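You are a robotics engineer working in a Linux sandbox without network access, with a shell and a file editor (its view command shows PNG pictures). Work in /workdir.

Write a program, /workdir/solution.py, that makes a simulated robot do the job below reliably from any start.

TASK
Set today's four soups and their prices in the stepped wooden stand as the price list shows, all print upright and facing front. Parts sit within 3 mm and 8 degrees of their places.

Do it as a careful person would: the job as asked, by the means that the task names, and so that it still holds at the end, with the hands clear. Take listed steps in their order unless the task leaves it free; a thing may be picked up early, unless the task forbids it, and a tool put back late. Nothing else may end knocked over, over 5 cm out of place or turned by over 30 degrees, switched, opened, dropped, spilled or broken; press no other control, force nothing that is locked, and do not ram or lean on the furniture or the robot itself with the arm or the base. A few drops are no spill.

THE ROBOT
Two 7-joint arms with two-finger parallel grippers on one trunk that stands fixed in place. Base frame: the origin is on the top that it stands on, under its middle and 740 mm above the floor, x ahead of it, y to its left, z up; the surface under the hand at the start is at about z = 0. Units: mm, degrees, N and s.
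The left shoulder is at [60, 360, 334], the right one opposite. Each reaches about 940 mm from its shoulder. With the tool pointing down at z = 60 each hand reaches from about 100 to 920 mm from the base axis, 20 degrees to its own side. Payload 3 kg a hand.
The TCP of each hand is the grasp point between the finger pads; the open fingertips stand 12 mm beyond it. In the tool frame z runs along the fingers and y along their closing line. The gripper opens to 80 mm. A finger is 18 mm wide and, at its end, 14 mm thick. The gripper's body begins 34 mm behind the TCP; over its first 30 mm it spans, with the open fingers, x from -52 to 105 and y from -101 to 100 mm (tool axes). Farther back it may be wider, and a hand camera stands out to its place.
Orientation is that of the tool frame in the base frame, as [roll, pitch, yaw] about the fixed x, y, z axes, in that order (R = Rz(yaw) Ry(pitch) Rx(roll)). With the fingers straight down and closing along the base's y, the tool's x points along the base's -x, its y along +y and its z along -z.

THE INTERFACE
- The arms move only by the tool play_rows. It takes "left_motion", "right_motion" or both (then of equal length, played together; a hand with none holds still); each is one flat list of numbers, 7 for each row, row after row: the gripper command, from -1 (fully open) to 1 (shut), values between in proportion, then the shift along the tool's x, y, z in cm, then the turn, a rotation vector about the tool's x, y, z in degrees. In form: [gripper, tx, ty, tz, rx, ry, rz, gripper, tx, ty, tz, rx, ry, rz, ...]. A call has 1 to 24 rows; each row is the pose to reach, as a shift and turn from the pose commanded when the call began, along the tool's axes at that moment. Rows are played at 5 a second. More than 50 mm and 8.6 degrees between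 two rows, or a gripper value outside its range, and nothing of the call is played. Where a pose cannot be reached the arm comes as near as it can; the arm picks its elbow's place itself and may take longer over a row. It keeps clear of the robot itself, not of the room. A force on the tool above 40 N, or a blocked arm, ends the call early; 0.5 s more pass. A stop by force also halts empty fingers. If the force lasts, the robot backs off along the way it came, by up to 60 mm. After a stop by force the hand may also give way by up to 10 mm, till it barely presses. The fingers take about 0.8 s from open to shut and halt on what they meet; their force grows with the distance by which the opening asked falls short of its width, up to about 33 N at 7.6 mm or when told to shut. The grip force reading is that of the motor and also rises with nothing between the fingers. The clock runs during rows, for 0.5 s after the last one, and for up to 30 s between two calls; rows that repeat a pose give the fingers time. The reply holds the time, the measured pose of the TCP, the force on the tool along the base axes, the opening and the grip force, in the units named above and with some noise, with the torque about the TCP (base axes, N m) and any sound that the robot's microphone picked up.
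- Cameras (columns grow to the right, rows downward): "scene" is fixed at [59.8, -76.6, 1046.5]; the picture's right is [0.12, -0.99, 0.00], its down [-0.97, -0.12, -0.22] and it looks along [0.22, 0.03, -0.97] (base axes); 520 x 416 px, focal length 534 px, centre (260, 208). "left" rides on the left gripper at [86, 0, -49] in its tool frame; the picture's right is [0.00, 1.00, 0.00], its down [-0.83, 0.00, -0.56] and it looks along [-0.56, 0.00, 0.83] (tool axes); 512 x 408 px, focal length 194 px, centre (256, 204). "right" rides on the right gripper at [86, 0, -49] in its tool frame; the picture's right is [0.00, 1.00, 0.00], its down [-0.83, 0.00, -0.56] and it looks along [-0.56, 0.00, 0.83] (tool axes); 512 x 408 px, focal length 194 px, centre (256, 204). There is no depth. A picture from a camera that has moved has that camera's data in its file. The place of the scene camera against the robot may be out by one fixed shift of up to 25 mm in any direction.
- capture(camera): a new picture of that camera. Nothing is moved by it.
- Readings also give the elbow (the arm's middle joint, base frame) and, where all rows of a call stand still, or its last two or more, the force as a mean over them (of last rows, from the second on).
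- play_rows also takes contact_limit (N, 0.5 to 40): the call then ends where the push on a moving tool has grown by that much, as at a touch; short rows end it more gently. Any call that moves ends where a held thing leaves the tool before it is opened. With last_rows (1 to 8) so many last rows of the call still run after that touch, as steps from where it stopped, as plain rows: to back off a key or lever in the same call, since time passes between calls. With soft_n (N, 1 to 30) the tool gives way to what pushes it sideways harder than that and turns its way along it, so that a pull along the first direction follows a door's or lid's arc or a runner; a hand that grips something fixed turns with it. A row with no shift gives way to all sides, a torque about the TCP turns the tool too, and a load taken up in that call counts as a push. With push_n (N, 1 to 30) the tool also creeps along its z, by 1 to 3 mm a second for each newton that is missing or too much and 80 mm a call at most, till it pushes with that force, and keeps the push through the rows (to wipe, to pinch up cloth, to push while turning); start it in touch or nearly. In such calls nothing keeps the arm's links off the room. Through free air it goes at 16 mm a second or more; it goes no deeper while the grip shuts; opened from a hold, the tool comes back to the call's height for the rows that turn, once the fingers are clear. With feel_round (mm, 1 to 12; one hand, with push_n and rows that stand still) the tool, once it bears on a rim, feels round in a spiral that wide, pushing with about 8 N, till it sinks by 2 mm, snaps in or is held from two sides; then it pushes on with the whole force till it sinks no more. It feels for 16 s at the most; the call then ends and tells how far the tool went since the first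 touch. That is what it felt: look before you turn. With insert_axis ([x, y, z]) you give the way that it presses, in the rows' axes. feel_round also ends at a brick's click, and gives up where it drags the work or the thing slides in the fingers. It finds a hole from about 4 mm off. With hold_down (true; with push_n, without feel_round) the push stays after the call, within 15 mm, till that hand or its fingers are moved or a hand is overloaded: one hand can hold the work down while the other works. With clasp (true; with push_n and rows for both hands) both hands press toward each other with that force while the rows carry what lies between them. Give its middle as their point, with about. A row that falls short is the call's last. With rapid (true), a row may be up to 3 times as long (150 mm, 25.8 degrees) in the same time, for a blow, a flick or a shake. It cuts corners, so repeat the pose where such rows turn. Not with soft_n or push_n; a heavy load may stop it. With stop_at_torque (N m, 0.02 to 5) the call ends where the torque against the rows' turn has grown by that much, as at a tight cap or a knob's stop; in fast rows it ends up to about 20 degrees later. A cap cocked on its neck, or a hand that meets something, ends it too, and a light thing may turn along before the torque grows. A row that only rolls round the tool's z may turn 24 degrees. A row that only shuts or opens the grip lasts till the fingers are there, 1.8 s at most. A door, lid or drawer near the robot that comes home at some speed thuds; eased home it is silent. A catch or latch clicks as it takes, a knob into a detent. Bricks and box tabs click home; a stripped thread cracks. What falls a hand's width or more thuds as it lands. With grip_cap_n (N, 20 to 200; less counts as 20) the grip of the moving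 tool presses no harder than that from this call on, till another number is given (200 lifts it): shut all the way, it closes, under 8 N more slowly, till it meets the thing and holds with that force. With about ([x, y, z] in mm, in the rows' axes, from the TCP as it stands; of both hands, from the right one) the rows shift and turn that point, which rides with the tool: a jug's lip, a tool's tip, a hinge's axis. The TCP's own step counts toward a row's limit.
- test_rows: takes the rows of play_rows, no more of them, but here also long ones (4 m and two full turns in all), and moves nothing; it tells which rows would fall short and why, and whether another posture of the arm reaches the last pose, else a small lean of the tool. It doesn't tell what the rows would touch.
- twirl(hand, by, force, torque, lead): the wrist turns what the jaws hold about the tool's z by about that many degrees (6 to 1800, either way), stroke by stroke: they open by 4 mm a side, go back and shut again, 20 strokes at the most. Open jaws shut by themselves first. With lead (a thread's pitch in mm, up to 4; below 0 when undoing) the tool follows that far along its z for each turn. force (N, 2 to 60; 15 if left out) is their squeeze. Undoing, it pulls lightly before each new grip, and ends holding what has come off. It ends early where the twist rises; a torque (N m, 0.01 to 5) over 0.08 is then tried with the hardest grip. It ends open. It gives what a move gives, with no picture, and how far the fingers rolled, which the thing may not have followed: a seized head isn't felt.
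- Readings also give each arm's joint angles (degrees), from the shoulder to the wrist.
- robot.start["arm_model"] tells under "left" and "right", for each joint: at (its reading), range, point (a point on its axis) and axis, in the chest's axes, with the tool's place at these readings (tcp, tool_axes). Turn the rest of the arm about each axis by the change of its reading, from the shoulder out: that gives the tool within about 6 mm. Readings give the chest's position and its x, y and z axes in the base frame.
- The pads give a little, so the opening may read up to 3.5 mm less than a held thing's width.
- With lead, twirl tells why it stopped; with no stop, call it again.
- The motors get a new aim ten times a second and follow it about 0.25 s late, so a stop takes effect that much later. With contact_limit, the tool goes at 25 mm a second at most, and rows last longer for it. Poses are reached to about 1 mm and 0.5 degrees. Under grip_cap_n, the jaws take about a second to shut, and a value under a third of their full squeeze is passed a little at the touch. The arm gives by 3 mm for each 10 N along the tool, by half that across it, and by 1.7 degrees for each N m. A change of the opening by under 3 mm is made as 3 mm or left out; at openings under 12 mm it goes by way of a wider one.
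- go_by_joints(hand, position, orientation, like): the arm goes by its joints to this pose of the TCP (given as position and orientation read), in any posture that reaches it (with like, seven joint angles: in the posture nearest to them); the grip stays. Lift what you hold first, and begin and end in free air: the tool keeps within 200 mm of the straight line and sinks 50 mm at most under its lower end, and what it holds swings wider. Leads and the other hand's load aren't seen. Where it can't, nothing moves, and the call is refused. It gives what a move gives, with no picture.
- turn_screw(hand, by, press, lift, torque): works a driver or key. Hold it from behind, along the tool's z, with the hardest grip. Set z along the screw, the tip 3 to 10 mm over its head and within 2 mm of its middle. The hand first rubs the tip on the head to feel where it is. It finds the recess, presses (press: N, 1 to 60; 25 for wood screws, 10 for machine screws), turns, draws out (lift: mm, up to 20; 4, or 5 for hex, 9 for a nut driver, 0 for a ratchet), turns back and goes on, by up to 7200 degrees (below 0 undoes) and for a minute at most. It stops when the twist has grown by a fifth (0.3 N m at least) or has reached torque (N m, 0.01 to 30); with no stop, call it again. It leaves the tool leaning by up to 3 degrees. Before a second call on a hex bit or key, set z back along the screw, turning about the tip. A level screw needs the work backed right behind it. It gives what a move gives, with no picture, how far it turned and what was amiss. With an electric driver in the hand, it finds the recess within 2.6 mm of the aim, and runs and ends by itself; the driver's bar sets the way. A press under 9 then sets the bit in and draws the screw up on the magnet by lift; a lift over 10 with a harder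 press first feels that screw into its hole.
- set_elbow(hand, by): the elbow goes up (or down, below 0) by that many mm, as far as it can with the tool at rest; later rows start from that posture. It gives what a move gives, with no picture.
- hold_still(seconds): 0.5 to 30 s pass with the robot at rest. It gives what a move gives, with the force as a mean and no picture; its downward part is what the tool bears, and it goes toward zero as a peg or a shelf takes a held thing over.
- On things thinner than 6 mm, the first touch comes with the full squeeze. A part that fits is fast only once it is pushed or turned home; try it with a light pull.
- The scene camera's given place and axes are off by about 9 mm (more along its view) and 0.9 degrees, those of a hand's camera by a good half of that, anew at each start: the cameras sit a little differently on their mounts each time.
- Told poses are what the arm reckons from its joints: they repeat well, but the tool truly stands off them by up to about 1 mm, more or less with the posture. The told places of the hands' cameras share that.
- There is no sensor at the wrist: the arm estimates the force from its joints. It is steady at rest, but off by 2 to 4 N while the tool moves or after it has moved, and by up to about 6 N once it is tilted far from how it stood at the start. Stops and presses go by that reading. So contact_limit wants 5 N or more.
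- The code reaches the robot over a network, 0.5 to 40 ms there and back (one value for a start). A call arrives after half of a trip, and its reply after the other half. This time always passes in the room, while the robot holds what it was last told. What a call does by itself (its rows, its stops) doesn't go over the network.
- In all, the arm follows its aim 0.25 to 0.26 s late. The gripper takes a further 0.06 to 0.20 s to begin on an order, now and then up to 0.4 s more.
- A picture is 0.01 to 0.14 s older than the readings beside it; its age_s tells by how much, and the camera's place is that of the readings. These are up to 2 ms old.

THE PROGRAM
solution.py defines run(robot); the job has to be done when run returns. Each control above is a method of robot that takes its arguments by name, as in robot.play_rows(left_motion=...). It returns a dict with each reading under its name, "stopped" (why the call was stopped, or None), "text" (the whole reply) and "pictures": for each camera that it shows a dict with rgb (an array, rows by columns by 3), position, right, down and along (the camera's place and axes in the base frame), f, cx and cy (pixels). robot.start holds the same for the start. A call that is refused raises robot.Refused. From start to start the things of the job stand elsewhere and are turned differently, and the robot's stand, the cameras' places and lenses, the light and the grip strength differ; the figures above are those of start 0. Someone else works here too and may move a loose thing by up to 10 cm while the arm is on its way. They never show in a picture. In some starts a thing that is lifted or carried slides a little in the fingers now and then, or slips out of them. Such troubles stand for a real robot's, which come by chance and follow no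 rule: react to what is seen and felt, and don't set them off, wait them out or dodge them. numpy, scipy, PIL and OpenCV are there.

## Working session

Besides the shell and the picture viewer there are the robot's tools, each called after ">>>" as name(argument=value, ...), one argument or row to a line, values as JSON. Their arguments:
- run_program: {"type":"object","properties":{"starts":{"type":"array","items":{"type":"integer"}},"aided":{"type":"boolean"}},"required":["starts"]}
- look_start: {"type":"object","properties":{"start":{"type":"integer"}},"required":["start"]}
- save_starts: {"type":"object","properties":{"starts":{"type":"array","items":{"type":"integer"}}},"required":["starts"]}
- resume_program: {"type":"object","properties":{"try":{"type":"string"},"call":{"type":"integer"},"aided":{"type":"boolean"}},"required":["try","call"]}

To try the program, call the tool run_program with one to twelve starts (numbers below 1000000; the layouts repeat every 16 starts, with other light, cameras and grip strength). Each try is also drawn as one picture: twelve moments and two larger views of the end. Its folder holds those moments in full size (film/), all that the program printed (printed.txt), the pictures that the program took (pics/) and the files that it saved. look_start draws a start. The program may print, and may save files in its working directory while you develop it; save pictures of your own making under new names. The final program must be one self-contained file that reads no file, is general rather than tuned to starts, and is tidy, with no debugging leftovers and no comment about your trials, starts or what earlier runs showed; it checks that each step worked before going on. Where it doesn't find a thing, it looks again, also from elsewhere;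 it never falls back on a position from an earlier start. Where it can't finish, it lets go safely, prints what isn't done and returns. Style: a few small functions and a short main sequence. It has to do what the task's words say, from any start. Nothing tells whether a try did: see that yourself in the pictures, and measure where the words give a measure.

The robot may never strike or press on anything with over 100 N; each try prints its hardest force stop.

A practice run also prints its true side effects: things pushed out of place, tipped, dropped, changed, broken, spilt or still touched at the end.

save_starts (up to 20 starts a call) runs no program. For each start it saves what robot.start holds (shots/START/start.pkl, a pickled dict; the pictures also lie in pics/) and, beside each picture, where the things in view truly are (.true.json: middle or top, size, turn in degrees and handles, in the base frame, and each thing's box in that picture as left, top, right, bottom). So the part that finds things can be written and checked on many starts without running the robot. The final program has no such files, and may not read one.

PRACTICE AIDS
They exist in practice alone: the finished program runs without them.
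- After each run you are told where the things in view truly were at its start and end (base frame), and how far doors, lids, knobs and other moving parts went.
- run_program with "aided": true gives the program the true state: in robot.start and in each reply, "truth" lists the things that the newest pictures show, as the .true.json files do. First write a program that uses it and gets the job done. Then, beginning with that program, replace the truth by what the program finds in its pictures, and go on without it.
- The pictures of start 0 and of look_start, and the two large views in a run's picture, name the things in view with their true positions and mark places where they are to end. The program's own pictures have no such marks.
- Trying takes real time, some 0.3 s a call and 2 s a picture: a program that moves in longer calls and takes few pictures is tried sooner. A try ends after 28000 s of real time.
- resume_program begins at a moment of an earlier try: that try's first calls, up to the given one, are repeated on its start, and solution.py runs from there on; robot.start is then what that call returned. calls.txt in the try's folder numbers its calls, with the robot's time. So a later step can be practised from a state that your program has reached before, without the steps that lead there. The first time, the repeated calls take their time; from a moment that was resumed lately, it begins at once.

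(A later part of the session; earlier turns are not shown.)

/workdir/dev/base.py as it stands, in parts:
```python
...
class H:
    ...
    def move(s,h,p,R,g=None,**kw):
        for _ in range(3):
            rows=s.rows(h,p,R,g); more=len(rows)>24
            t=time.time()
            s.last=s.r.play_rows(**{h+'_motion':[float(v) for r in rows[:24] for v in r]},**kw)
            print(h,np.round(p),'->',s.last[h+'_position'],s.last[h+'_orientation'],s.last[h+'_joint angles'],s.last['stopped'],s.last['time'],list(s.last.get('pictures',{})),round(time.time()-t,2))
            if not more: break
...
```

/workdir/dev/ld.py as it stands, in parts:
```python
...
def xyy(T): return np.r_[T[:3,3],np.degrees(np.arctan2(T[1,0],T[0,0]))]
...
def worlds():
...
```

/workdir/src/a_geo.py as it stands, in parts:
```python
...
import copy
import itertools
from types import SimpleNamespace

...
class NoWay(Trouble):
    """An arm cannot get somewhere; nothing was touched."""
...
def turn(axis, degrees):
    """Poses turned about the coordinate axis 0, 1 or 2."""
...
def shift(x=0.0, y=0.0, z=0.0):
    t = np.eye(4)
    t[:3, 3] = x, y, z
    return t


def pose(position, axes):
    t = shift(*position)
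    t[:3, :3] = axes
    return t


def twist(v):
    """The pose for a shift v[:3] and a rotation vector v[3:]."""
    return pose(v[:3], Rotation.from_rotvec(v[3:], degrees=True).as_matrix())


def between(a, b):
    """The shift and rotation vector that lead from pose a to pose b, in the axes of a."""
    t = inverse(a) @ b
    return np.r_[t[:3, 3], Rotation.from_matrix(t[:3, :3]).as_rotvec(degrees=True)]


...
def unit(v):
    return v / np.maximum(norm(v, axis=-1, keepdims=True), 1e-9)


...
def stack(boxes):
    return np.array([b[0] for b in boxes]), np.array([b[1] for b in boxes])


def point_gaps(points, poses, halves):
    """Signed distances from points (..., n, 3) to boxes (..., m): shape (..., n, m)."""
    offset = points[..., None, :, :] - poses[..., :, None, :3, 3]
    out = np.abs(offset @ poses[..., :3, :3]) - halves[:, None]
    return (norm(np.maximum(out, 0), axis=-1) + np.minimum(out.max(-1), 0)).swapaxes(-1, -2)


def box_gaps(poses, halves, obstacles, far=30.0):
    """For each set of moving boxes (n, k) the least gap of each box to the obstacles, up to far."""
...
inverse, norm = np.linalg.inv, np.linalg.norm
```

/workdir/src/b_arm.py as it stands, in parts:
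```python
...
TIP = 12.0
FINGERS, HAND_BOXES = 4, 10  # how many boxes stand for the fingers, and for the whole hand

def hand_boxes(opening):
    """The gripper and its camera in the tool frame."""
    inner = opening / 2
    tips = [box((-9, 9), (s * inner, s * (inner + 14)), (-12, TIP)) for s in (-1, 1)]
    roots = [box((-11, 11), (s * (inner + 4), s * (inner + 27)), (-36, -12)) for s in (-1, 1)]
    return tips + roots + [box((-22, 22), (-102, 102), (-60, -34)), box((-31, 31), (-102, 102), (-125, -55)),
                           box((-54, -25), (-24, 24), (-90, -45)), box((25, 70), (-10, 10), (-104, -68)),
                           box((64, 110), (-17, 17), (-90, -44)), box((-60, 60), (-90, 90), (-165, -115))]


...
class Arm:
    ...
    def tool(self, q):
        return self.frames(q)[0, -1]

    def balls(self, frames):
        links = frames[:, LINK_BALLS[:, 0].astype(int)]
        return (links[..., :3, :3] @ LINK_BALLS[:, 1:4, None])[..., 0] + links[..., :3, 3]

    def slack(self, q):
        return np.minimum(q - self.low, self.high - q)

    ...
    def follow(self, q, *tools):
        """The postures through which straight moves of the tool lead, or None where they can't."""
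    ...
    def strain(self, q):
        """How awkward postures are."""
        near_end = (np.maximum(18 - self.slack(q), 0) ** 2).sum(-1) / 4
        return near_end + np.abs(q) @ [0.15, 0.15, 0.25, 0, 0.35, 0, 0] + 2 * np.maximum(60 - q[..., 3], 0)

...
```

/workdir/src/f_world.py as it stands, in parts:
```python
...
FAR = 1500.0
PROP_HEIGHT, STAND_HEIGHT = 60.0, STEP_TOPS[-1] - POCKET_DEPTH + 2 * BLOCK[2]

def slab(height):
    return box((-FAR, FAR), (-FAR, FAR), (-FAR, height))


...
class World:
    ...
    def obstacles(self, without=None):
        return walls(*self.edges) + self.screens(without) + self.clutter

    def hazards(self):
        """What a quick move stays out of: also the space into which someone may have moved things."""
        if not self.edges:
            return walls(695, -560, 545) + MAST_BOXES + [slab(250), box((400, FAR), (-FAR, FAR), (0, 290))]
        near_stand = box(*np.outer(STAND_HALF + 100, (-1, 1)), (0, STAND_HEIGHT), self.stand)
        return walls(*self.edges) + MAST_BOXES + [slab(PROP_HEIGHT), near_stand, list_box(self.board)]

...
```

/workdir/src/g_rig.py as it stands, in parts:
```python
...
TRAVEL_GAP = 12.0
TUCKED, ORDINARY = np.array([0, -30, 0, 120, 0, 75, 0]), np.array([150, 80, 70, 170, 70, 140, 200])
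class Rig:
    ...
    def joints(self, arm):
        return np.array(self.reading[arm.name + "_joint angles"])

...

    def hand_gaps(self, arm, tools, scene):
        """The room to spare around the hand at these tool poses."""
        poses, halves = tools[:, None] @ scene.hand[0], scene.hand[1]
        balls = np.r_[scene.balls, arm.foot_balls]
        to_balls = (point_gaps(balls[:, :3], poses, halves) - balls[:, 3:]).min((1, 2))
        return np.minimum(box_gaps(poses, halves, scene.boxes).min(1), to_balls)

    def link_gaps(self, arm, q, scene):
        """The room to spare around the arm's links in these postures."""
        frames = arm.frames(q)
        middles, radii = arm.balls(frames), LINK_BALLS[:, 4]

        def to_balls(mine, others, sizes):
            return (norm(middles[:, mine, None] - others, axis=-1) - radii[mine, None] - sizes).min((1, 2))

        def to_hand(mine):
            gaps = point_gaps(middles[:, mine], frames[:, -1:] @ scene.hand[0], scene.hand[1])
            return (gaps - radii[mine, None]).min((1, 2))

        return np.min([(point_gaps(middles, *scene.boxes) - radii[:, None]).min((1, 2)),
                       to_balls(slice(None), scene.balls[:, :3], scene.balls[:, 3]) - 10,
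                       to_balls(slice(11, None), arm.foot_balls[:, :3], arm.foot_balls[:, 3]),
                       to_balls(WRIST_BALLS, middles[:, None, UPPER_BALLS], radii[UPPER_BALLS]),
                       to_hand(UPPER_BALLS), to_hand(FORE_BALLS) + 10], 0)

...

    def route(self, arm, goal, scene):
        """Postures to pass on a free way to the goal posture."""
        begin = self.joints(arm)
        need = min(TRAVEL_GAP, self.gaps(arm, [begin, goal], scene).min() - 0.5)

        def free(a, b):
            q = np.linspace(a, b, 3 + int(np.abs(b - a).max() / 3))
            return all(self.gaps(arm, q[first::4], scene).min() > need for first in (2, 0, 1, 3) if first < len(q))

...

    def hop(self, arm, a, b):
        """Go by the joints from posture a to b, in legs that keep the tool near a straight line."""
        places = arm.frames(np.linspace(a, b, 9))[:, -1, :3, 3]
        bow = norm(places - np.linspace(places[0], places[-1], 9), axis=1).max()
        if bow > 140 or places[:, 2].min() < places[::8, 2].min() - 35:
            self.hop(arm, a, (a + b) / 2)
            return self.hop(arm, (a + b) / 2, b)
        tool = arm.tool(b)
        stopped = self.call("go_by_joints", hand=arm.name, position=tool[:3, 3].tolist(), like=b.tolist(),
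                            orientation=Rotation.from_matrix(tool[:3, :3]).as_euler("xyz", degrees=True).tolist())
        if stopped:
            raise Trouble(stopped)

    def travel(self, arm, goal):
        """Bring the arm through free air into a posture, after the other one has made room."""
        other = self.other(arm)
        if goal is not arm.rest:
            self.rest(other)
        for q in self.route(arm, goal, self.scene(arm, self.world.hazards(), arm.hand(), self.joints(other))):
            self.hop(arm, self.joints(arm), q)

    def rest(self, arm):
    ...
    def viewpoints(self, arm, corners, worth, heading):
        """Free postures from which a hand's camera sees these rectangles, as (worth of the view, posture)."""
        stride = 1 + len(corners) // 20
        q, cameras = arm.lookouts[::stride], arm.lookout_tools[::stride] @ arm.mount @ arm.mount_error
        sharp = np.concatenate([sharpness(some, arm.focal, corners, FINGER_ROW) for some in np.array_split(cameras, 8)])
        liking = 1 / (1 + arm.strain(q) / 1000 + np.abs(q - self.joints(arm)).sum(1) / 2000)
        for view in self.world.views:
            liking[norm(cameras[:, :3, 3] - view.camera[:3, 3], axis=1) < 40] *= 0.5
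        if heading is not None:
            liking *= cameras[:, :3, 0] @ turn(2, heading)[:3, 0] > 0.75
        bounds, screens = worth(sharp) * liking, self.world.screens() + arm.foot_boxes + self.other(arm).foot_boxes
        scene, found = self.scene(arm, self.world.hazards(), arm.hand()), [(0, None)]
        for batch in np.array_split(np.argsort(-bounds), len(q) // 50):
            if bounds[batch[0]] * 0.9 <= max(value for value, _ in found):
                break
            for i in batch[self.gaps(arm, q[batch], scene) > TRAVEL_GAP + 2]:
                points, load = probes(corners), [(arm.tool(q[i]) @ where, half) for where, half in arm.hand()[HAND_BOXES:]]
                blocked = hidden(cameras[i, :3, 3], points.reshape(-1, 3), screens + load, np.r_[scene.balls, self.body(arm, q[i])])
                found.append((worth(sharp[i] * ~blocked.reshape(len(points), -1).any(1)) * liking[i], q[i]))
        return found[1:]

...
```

```bash
cd /workdir && cat > src/i_plan.py <<'E'


# ------------------------------------------------------------------ choosing how to move a part

LEAST_GAP = 2.5
CARRY_HEIGHT = STAND_HEIGHT + TRAVEL_GAP + 4  # of a part's underside
TILTS = 0, 12, -12, 24, -24, 35, -35, 48, 58


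def grasps(part, where, rough):
    """Yields the ways to hold a part that rests in this pose, easiest first.

    Rough ones close on it askew or rolled and let it turn between the pads; they only serve to get it out of a tight place.
    """
    up = np.abs(where[2, :3]).argmax()
    options = itertools.product([axis for axis in range(3) if axis != up and part.half[axis] < 30], (0, 180), TILTS, (8, 1),
                                (0, 25, -25, 45, -45) if part.half[0] > 30 > part.half[up] else (0,),
                                (0, 15, -15, 30, -30, 45, -45)[:7 if rough else 1], (0, 11, -11, 20, -20)[:5 if rough else 1])
    for cost, across, flip, tilt, depth, offset, skew, roll in sorted(
            (40 * (across != 1) + 2 * abs(tilt) + 8 * (8 - depth) + abs(offset) + abs(skew) * (5 if part.bar else 2) + 12 * abs(roll),
             across, flip, tilt, depth, offset, skew, roll) for across, flip, tilt, depth, offset, skew, roll in options):
        side = unit(where[:3, across] * (1, 1, 0))
        level = pose(where[:3, 3], np.c_[np.cross(side, (0, 0, -1)), side, (0, 0, -1)]) @ turn(2, flip)
        tips = np.abs(turn(1, tilt)[2, :3]) @ (9, 0, TIP) + LEAST_GAP + 0.2
        point = level @ shift(offset, 0, -max(part.half[up] - depth, tips - part.half[up]))
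        width, slant = 2 * part.half[across], np.radians(abs(skew))
        span = (width + 18 * np.sin(slant)) / np.cos(slant) if part.bar \
            else width * np.cos(slant) + 2 * part.half[3 - up - across] * np.sin(slant)
        yield SimpleNamespace(tool=point @ turn(2, skew) @ turn(0, roll) @ turn(1, tilt), cost=cost, width=width,
                              span=span + 0.35 * abs(roll), in_hand=inverse(point @ turn(1, tilt)) @ where)


def ways_up(tool, underside):
    """Lines of tool poses that raise a part for carrying: straight up, or out from under something."""
    top = CARRY_HEIGHT - underside
    yield [tool, shift(z=top) @ tool]
    for x, y in 50 * turn(2, np.arange(0, 360, 45))[:, :2, 0]:
        yield [shift(*step) @ tool for step in ((0, 0, 0), (0, 0, 14), (x, y, 30), (x, y, top))]


class Site:
    """The surroundings of a pose in which a part is taken or left."""

    def __init__(self, rig, part, where):
        self.rig, self.part, self.where = rig, part, where
        self.obstacles = rig.world.obstacles(part)
        poses, halves = stack(self.obstacles)
        near = point_gaps(where[None, :3, 3], poses, halves)[0] < 230
        self.near = poses[near], halves[near]

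    def opening(self, tool, openings):
        """The first of these openings with which the hand has room here, and that room."""
        for opening in openings:
            poses, halves = stack(hand_boxes(opening))
            gaps = box_gaps(tool @ poses[None], halves, self.near)[0]
            if gaps.min() > LEAST_GAP or gaps[FINGERS:].min() <= LEAST_GAP:
                break
        return opening, gaps.min()

    def lets_turn(self, held):
        """Whether the part has room to swing into the pose that the closing fingers give it."""
        poses = [shift(z=5) @ self.where @ twist(between(self.where, held) * part) for part in (0.3, 0.65, 1)]
        return self.where[2, 3] > 20 or box_gaps(np.array([poses]), np.tile(self.part.half, (3, 1)), self.near).min() > 1.5

    def approach(self, arm, tool, in_hand, openings):
        """How an arm gets down to this tool pose, and up again with the part; None if it can't."""
        rig = self.rig
        opening, gap = self.opening(tool, openings)
        if gap <= LEAST_GAP or not self.lets_turn(tool @ in_hand) \
                or any(arm is other and norm(between(tool, failed)) < 10 for other, failed in rig.world.failures):
            return None
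        empty = rig.scene(arm, self.obstacles, hand_boxes(opening))
        postures, costs = rig.postures(arm, tool, empty, 8)
        if not len(postures) or rig.hand_gaps(arm, tool[None], empty)[0] <= LEAST_GAP:
            return None
        hand = hand_boxes(opening) + [(in_hand, self.part.half)]
        loaded, high = rig.scene(arm, self.obstacles, hand), rig.airspace(arm, hand)
        for way in ways_up(tool, (tool @ in_hand)[2, 3] - np.abs((tool @ in_hand)[2, :3]) @ self.part.half):
            tools = np.concatenate([np.linspace(a, b, 8) for a, b in zip(way, way[1:])])
            tools = tools[tools[:, 2, 3] > tool[2, 3] + 13]
            if rig.hand_gaps(arm, tools[-1:], high)[0] > TRAVEL_GAP and rig.hand_gaps(arm, tools, loaded).min() > LEAST_GAP:
                for q, cost in list(zip(postures, costs))[:9:4]:
                    path = arm.follow(q, *way[1:])
                    if path is not None and rig.link_gaps(arm, path, loaded).min() > 8 and rig.gaps(arm, path[-1:], high)[0] > TRAVEL_GAP:
                        cost += arm.strain(path[-1]) / 3 + 12 * max(8 - gap, 0) + 4 * (openings[0] - opening) + 20 * (len(way) - 2)
                        return SimpleNamespace(way=way, posture=path[-1], opening=opening, cost=cost)

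    def pick(self, arm, grasp):
        return self.approach(arm, grasp.tool, grasp.in_hand, grasp.span + np.array([16, 11, 7]))

    def put(self, arm, grasp):
        return self.approach(arm, self.where @ inverse(grasp.in_hand), grasp.in_hand, [grasp.width + 8])


def plan_move(rig, part, begin, end):
    """The easiest way to carry a part from one pose to another in one plain grasp; None if there is none."""
    source, target, best = Site(rig, part, begin), Site(rig, part, end), None
    for grasp, arm in itertools.product(grasps(part, begin, False), rig.arms):
        if best and grasp.cost + 60 > best.cost:
            break
        if source.opening(grasp.tool, [grasp.span + 7])[1] > LEAST_GAP:
            put = target.put(arm, grasp)
            pick = put and source.pick(arm, grasp)
            if pick and not (best and best.cost < grasp.cost + pick.cost + put.cost):
                best = SimpleNamespace(arm=arm, grasp=grasp, pick=pick, put=put, end=end, cost=grasp.cost + pick.cost + put.cost)
    return best


def picks(rig, part, count):
    """Up to about so many ways to take a part from where it is, easiest first."""
    site, found = Site(rig, part, part.pose), []
    for grasp in grasps(part, part.pose, True):
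        if len(found) >= count:
            break
        if site.opening(grasp.tool, [grasp.span + 7])[1] > LEAST_GAP:
            found += [SimpleNamespace(arm=arm, grasp=grasp, pick=pick) for arm in rig.arms if (pick := site.pick(arm, grasp))]
    return sorted(found, key=lambda move: move.grasp.cost + move.pick.cost)
E
python3 - <<'E'
def sub(p,a,b):
    s=open(p).read(); assert a in s,(p,a); open(p,'w').write(s.replace(a,b))
sub('src/g_rig.py','''    def hand_gaps(self''','''    def airspace(self, arm, hand, other_posture=None):
        """The scene for quick moves, which keep farther from everything."""
        scene = self.scene(arm, self.world.hazards(), hand, other_posture)
        scene.balls[:, 3] += 12
        return scene

    def hand_gaps(self''')
sub('src/g_rig.py',"scene.balls[:, :3], scene.balls[:, 3]) - 10,","scene.balls[:, :3], scene.balls[:, 3]) - 4,")
sub('src/g_rig.py',"scene, found = self.scene(arm, self.world.hazards(), arm.hand()), [(0, None)]","scene, found = self.airspace(arm, arm.hand()), [(0, None)]")
s=open('src/g_rig.py').read()
old=s[s.index("    def route(self"):s.index("    def hop(self")]
new='''    def route(self, arm, goal, scene, plain):
        """Postures to pass on a free way to the goal posture: a plain way if possible, else one found by chance."""
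        begin = self.joints(arm)
        need = min(TRAVEL_GAP if plain else 25, self.gaps(arm, [begin, goal], scene).min() - 0.5)

        def free(a, b):
            q = np.linspace(a, b, 3 + int(np.abs(b - a).max() / 3))
            return all(self.gaps(arm, q[first::4], scene).min() > need for first in (2, 0, 1, 3) if first < len(q))

        if plain and free(begin, goal):
            return [goal]
        trees = [(begin, [])], [(goal, [goal])]
        lifts = [arm.follow(q, shift(z=z) @ arm.tool(q)) for z in (70, 150) for q in (begin, goal) if plain]
        seeds = [path[-1] for path in lifts if path is not None]
        for count in range(600):
            guess = self.random.normal(begin + (goal - begin) * np.clip(self.random.uniform(-0.2, 1.2), 0, 1), 8 + count / 15)
            guess += self.random.uniform() * (TUCKED - guess) * (TUCKED != 0)
            q = seeds[count] if count < len(seeds) else np.clip(guess, -ORDINARY, ORDINARY)
            if arm.slack(q).min() < 3 or self.gaps(arm, q, scene)[0] <= need:
                continue
            joined = [next((way + [q] for end, way in sorted(tree, key=lambda node: norm(node[0] - q))[:2]
                            if free(end, q)), None) for tree in trees]
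            if all(joined):
                way = [begin] + joined[0] + joined[1][-2::-1]
                for i in range(len(way) - 2, 0, -1):
                    if len(way) > 3 and free(way[i - 1], way[i + 1]):
                        del way[i]
                return way[1:]
            for tree, way in zip(trees, joined):
                if way:
                    tree.append((q, way))
        raise NoWay(f"no free way for the {arm.name} arm")

'''
sub('src/g_rig.py',old,new)
sub('src/g_rig.py','''        for q in self.route(arm, goal, self.scene(arm, self.world.hazards(), arm.hand(), self.joints(other))):
            self.hop(arm, self.joints(arm), q)
''','''        for tries_left in range(4, -1, -1):
            way = self.route(arm, goal, self.airspace(arm, arm.hand(), self.joints(other)), plain=tries_left == 4)
            try:
                for q in way:
                    self.hop(arm, self.joints(arm), q)
                return
            except NoWay:
                if not tries_left:
                    raise
''')
sub('src/f_world.py',"PROP_HEIGHT, STAND_HEIGHT = 60.0,","PROP_HEIGHT, STAND_HEIGHT = 52.0,")
sub('src/f_world.py',"[slab(PROP_HEIGHT), near_stand","[slab(PROP_HEIGHT + 8), near_stand")
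sub('src/b_arm.py','def hand_boxes(opening):','@functools.cache\ndef hand_boxes(opening):')
sub('src/a_geo.py','import itertools\n','import functools\nimport itertools\n')
E
cd dev; cat > t31.py <<'E'
from ld import *
rig,get=worlds()
def desc(mv,p):
    g=mv.grasp; w=between(p.pose@inverse(g.in_hand),g.tool); H=g.in_hand
    return '%s cost %d+%d tilt %d turn %d span %d open %d way %d'%(mv.arm.name[0],g.cost,mv.pick.cost,np.degrees(np.arccos(min(1,abs(H[2,2])))),norm(w[3:]),g.span,mv.pick.opening,len(mv.pick.way))
if __name__=='__main__':
  for s in map(int,sys.argv[1:]):
    w=get(s); w.parts=[p for p in w.parts if p.pose[0,3]<640]
    w.clutter=[(shift(*c[0][:2,3],26),np.r_[c[1][:2],26]) for c in w.clutter if c[0][0,3]>540]
    for p in w.parts:
        t0=time.time(); M=picks(rig,p,4)
        if not M or M[0].grasp.cost+M[0].pick.cost>200: print(s,'bar' if p.bar else 'blk',xyy(p.pose)[[0,1,3]].round(),desc(M[0],p) if M else 'NONE','%.1fs'%(time.time()-t0),flush=True)
E
(python3 t31.py 0 1 2 3 4 5 6 7 > o1.txt &  python3 t31.py 8 9 10 11 12 13 14 15 > o2.txt; wait); cat o1.txt o2.txt | cut -c1-200
```

```text
0 blk [ 112. -454.   63.] r cost 156+88 tilt 57 turn 0 span 24 open 40 way 2 5.7s
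1 blk [ 93. -32. -81.] r cost 192+128 tilt 47 turn 0 span 24 open 40 way 4 0.2s
3 bar [ 175.  295. -108.] r cost 168+63 tilt 24 turn 14 span 21 open 37 way 4 4.4s
4 blk [ 131. -458. -171.] r cost 202+123 tilt 58 turn 14 span 21 open 37 way 2 5.2s
6 bar [185. 513.  74.] l cost 25+176 tilt 0 turn 0 span 16 open 32 way 4 0.7s
7 bar [187. 304.  81.] r cost 539+92 tilt 24 turn 35 span 35 open 51 way 4 18.0s
7 blk [ 97. -17. 122.] NONE 0.7s
8 bar [  53.  209. -146.] l cost 115+194 tilt 34 turn 0 span 16 open 32 way 4 13.0s
9 blk [155. 282.  90.] r cost 114+103 tilt 11 turn 44 span 28 open 44 way 4 11.8s
9 bar [ 210.  204. -108.] r cost 360+85 tilt 0 turn 24 span 28 open 44 way 2 1.5s
10 blk [ 95.  14. -38.] l cost 212+109 tilt 48 turn 29 span 25 open 41 way 4 0.5s
11 bar [107. 233.  20.] r cost 246+109 tilt 34 turn 14 span 21 open 37 way 4 32.0s
12 bar [481. 181. -85.] l cost 197+121 tilt 48 turn 0 span 16 open 32 way 2 0.6s
12 blk [ 80. -26. -42.] r cost 262+103 tilt 57 turn 44 span 28 open 44 way 4 0.3s
13 blk [ 143.  260. -158.] NONE 4.5s
14 blk [ 130. -453. -107.] r cost 146+91 tilt 57 turn 15 span 21 open 37 way 2 2.1s
15 bar [ 121.  224. -136.] r cost 93+148 tilt 23 turn 0 span 16 open 32 way 4 4.7s
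15 bar [ 224.  382. -104.] l cost 115+158 tilt 35 turn 0 span 16 open 32 way 2 4.6s
15 bar [478. 263. -93.] l cost 281+98 tilt 23 turn 10 span 19 open 35 way 2 0.7s
```

```bash
cd /workdir; ls; ls src dev; wc -l src/*.py
```

```text
dev
old
pics
runs
shots
solution.py
src
start0
dev:
a.png
b.png
base.py
cal.pkl
collect.py
hook_margin.py
hook_settle.py
hook_survey.py
kin.py
ld.py
m.py
mkworlds.py
mont.py
o1.txt
o2.txt
t1.py
t10.py
t11.py
t12.py
t13.py
t14.py
t15.py
t16.py
t17.py
t18.py
t19.py
t2.py
t20.py
t21.py
t22.py
t23.py
t24.py
t25.py
t26.py
t27.py
t28.py
t29.py
t3.py
t30.py
t31.py
t4.py
t5.py
t6.py
t7.py
t8.py
t9.py
v.py
worlds.pkl

src:
a_geo.py
b_arm.py
c_see.py
d_stand.py
e_parts.py
f_world.py
g_rig.py
h_survey.py
i_plan.py
  102 src/a_geo.py
  136 src/b_arm.py
  224 src/c_see.py
  113 src/d_stand.py
  136 src/e_parts.py
   74 src/f_world.py
  210 src/g_rig.py
  114 src/h_survey.py
  117 src/i_plan.py
 1226 total
```

```bash
cd /workdir; cat src/a_geo.py src/b_arm.py
```

```text
"""Sets the day's soups and prices in the stepped stand as the price list shows.

Lengths are in mm, angles in degrees, poses are 4 x 4 matrices in the base frame.
The frame of a part has x along its print, -y out of its front and z out of its top.
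"""
import copy
import functools
import itertools
from types import SimpleNamespace

import cv2
import numpy as np
from scipy import ndimage
from scipy.spatial.transform import Rotation


class Trouble(Exception):
    """A step did not work out."""


class NoWay(Trouble):
    """An arm cannot get somewhere; nothing was touched."""


# ------------------------------------------------------------------ geometry

def turn(axis, degrees):
    """Poses turned about the coordinate axis 0, 1 or 2."""
    a = np.radians(np.asarray(degrees, float))
    i, j = (axis + 1) % 3, (axis + 2) % 3
    t = np.tile(np.eye(4), a.shape + (1, 1))
    t[..., i, i] = t[..., j, j] = np.cos(a)
    t[..., j, i], t[..., i, j] = np.sin(a), -np.sin(a)
    return t


def shift(x=0.0, y=0.0, z=0.0):
    t = np.eye(4)
    t[:3, 3] = x, y, z
    return t


def pose(position, axes):
    t = shift(*position)
    t[:3, :3] = axes
    return t


def twist(v):
    """The pose for a shift v[:3] and a rotation vector v[3:]."""
    return pose(v[:3], Rotation.from_rotvec(v[3:], degrees=True).as_matrix())


def between(a, b):
    """The shift and rotation vector that lead from pose a to pose b, in the axes of a."""
    t = inverse(a) @ b
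    return np.r_[t[:3, 3], Rotation.from_matrix(t[:3, :3]).as_rotvec(degrees=True)]


def apply(t, points):
    return np.asarray(points, float) @ t[..., :3, :3].swapaxes(-1, -2) + (t[:3, 3] if t.ndim == 2 else t[..., None, :3, 3])


def unit(v):
    return v / np.maximum(norm(v, axis=-1, keepdims=True), 1e-9)


def box(x, y, z, frame=np.eye(4)):
    """A box, as its middle's pose and its half sizes, from its three ranges in a frame."""
    ranges = np.array([x, y, z], float)
    return frame @ shift(*ranges.mean(1)), np.ptp(ranges, axis=1) / 2


def stack(boxes):
    return np.array([b[0] for b in boxes]), np.array([b[1] for b in boxes])


def point_gaps(points, poses, halves):
    """Signed distances from points (..., n, 3) to boxes (..., m): shape (..., n, m)."""
    offset = points[..., None, :, :] - poses[..., :, None, :3, 3]
    out = np.abs(offset @ poses[..., :3, :3]) - halves[:, None]
    return (norm(np.maximum(out, 0), axis=-1) + np.minimum(out.max(-1), 0)).swapaxes(-1, -2)


def box_gaps(poses, halves, obstacles, far=30.0):
    """For each set of moving boxes (n, k) the least gap of each box to the obstacles, up to far."""
    where, size = obstacles
    gaps = np.full(poses.shape[:2], far)
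    rough = point_gaps(poses[..., :3, 3], where, size) - norm(halves, axis=1)[:, None]
    n, k, m = np.nonzero(rough < far)
    a, b = poses[n, k, :3, :3].swapaxes(1, 2), where[m, :3, :3].swapaxes(1, 2)
    crossed = np.cross(a[:, :, None], b[:, None]).reshape(-1, 9, 3)
    crossed = np.where(norm(crossed, axis=2, keepdims=True) > 1e-3, unit(crossed), a[:, :1])
    axes = np.concatenate([a, b, crossed], 1)
    apart = np.abs(axes @ (poses[n, k, :3, 3] - where[m, :3, 3])[..., None])
    apart -= np.abs(axes @ a.swapaxes(1, 2)) @ halves[k, :, None] + np.abs(axes @ b.swapaxes(1, 2)) @ size[m, :, None]
    np.minimum.at(gaps, (n, k), apart.max(1)[:, 0])
    return gaps


inverse, norm = np.linalg.inv, np.linalg.norm


# ------------------------------------------------------------------ the robot's body

JOINT_AXES = 2, 1, 2, 1, 2, 1, 2
UPPER_ARM, FOREARM, WRIST = np.array([82.5, 0, 316]), np.array([-82.5, 0, 384]), np.array([-88.0, 0, 207])
LINK_BALLS = np.array([  # joint, middle, radius
    (0, 0, -62, 0, 64), (0, 0, 62, 0, 64), (2, 0, 0, 100, 64), (2, 0, 0, 170, 62), (2, 0, 0, 235, 62),
    (2, 45, 35, 285, 60), (3, 0, 52, 0, 60), (3, 0, -52, 0, 60), (3, -50, -30, 40, 60), (3, -82, 0, 100, 60),
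    (3, -82, 0, 160, 60), (4, 0, 35, -170, 52), (4, 0, 72, -120, 40), (4, 0, 80, -65, 42), (4, 0, 70, 0, 56),
    (4, 0, 5, 0, 56), (5, -88, 0, -30, 52), (5, -88, 0, 20, 52), (6, 0, 0, 65, 50)], float)
UPPER_BALLS, FORE_BALLS, WRIST_BALLS = slice(0, 5), slice(9, 14), slice(14, None)
FOOT_BALLS = np.array([(0, 0, -325, 77), (0, 0, -270, 73), (0, 0, -205, 66), (0, 0, -140, 62), (0, 0, -75, 68)], float)
MAST_BALLS = np.array([(-0.205 * (z - 100), 0, z, 24) for z in range(120, 850, 30)]
                      + [(-130, 0, z, 110) for z in (940, 1040)], float)
MAST_BOXES = [box((-115, 74), (-30, 30), (80, 114)), box((-38, 38), (-38, 38), (0, 90))] \
    + [box((-51, 51), (-28, 28), (0, 52), turn(2, a)) for a in (0, 60, 120)]
TIP = 12.0
FINGERS, HAND_BOXES = 4, 10  # how many boxes stand for the fingers, and for the whole hand


@functools.cache
def hand_boxes(opening):
    """The gripper and its camera in the tool frame."""
    inner = opening / 2
    tips = [box((-9, 9), (s * inner, s * (inner + 14)), (-12, TIP)) for s in (-1, 1)]
    roots = [box((-11, 11), (s * (inner + 4), s * (inner + 27)), (-36, -12)) for s in (-1, 1)]
    return tips + roots + [box((-22, 22), (-102, 102), (-60, -34)), box((-31, 31), (-102, 102), (-125, -55)),
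                           box((-54, -25), (-24, 24), (-90, -45)), box((25, 70), (-10, 10), (-104, -68)),
                           box((64, 110), (-17, 17), (-90, -44)), box((-60, 60), (-90, 90), (-165, -115))]


def told_tool(reading, name):
    axes = Rotation.from_euler("xyz", reading[name + "_orientation"], degrees=True).as_matrix()
    return pose(reading[name + "_position"], axes)


def told_camera(shot):
    axes = np.array([shot["right"], shot["down"], shot["along"]], float).T
    return pose(shot["position"], Rotation.from_matrix(axes).as_matrix())


class Arm:
    """Kinematics of one arm, and the state of its hand."""

    def __init__(self, name, start):
        model = start["arm_model"][name]
        mirror = np.sign(model["axis"][0][2])
        self.name = name
        self.shoulder = np.add(model["point"][0], start["chest position"])
        self.signs = np.array([mirror, 1] * 3 + [mirror])
        self.low, self.high = np.array(model["range"]).T
        self.rest = np.array([0, -38, 0, 62, 0, 100, 0.0])
        self.foot_balls = FOOT_BALLS + np.r_[self.shoulder, 0]
        foot = shift(*self.shoulder[:2])
        self.foot_boxes = [box((-160, 20), (-104, 104), (0, 20), foot), box((-150, 5), (-82, 82), (0, 115), foot)]
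        shot = start["pictures"][name]
        self.mount = inverse(told_tool(start, name)) @ told_camera(shot)
        self.focal, self.mount_error, self.red_gain = shot["f"], np.eye(4), None
        self.opening, self.command, self.load = 80.0, -1.0, None
        self.lookouts, self.lookout_tools = self.downward_postures()

    def hand(self):
        """The boxes around the hand and what it holds, in the tool frame."""
        return hand_boxes(self.opening) + ([(self.load.in_hand, self.load.half)] if self.load else [])

    def frames(self, q):
        """The poses after each joint and of the tool, for postures (n, 7): shape (n, 8, 4, 4)."""
        steps = self.shoulder, (0, 0, 0), (0, 0, 0), UPPER_ARM, FOREARM, (0, 0, 0), (WRIST[0], 0, 0)
        out = [np.eye(4)]
        for step, axis, angle in zip(steps, JOINT_AXES, (np.atleast_2d(q) * self.signs).T):
            out.append(out[-1] @ shift(*step) @ turn(axis, angle))
        return np.stack(out[1:] + [out[-1] @ shift(z=WRIST[2])], 1)

    def tool(self, q):
        return self.frames(q)[0, -1]

    def balls(self, frames):
        links = frames[:, LINK_BALLS[:, 0].astype(int)]
        return (links[..., :3, :3] @ LINK_BALLS[:, 1:4, None])[..., 0] + links[..., :3, 3]

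    def slack(self, q):
        return np.minimum(q - self.low, self.high - q)

    def postures(self, tool, step=4.0):
        """All postures that give this tool pose, sampled along the last joint."""
        q7 = np.repeat(np.arange(self.low[6], self.high[6], step) * self.signs[6], 2)
        r6 = (tool @ turn(2, -q7))[:, :3, :3]
        wrist = tool[:3, 3] - r6 @ WRIST - self.shoulder
        a, b = norm(UPPER_ARM), norm(FOREARM)
        bend = np.arctan2(*UPPER_ARM[::2]) - np.arctan2(*FOREARM[::2])
        with np.errstate(invalid="ignore"):
            q4 = np.degrees(bend + np.arccos(((wrist ** 2).sum(1) - a * a - b * b) / (2 * a * b)))
            in4, in6 = turn(1, -q4)[:, :3, :3] @ UPPER_ARM + FOREARM, (wrist[:, None] @ r6)[:, 0]
            q5 = np.degrees(np.arcsin(-in6[:, 1] / in4[:, 0]))
            q5[1::2] = 180 - q5[1::2]
            q6 = np.degrees(np.arctan2(in4[:, 0] * np.cos(np.radians(q5)), in4[:, 2]) - np.arctan2(in6[:, 0], in6[:, 2]))
            r3 = r6 @ (turn(1, -q6) @ turn(2, -q5) @ turn(1, -q4))[:, :3, :3]
            q1, q2, q3 = np.degrees([np.arctan2(r3[:, 1, 2], r3[:, 0, 2]), np.arccos(r3[:, 2, 2]),
                                     np.arctan2(r3[:, 2, 1], -r3[:, 2, 0])])
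            q = np.r_[np.c_[q1, q2, q3, q4, q5, q6, q7], np.c_[q1 + 180, -q2, q3 + 180, q4, q5, q6, q7]] * self.signs
            q = (q - self.low) % 360 + self.low
            return q[self.slack(q).min(1) > 0]

    def follow(self, q, *tools):
        """The postures through which straight moves of the tool lead, or None where they can't."""
        path, goals = [np.array(q, float)], []
        for begin, end in zip((self.tool(q),) + tools, tools):
            way = between(begin, end)
            goals += [begin @ twist(way * part) for part in np.linspace(0, 1, 2 + int(max(norm(way[:3]) / 30, norm(way[3:]) / 8)))[1:]]
        for goal in goals:
            for _ in range(3):
                frames = self.frames(q)[0]
                axes = frames[np.arange(7), :3, JOINT_AXES] * self.signs[:, None]
                jacobian = np.c_[np.radians(np.cross(axes, frames[7, :3, 3] - frames[:7, :3, 3])), axes].T
                error = (between(frames[7], goal).reshape(2, 3) @ frames[7, :3, :3].T).ravel()
                q = q + jacobian.T @ np.linalg.solve(jacobian @ jacobian.T + 1e-3 * np.eye(6), error)
            if self.slack(q).min() < 1 or np.abs(error).max() > 0.5 or np.abs(q - path[-1]).max() > 30:
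                return None
            path.append(q)

    def strain(self, q):
        """How awkward postures are."""
        near_end = (np.maximum(18 - self.slack(q), 0) ** 2).sum(-1) / 4
        return near_end + np.abs(q) @ [0.15, 0.15, 0.25, 0, 0.35, 0, 0] + 2 * np.maximum(60 - q[..., 3], 0)

    def downward_postures(self):
        """Many postures with the hand over the table, to choose viewpoints from, and their tool poses."""
        random = np.random.default_rng(0)
        q = random.uniform([-75, -55, -35, 35, -45, -45, -195], [140, 75, 35, 168, 45, 45, 105], (260000, 7))
        q[:, 5] += 180 - q[:, 1] - q[:, 3]
        q = q[self.slack(q).min(1) > 5]
        tools = np.concatenate([self.frames(some)[:, -1] for some in np.array_split(q, 20)])
        x, y, z = tools[:, :3, 3].T
        keep = (x > -80) & (x < 640) & (np.abs(y) < 680) & (z > 85) & (z < 520) & (random.uniform(size=len(q)) < (200 / z) ** 2)
        return q[keep], tools[keep]
```

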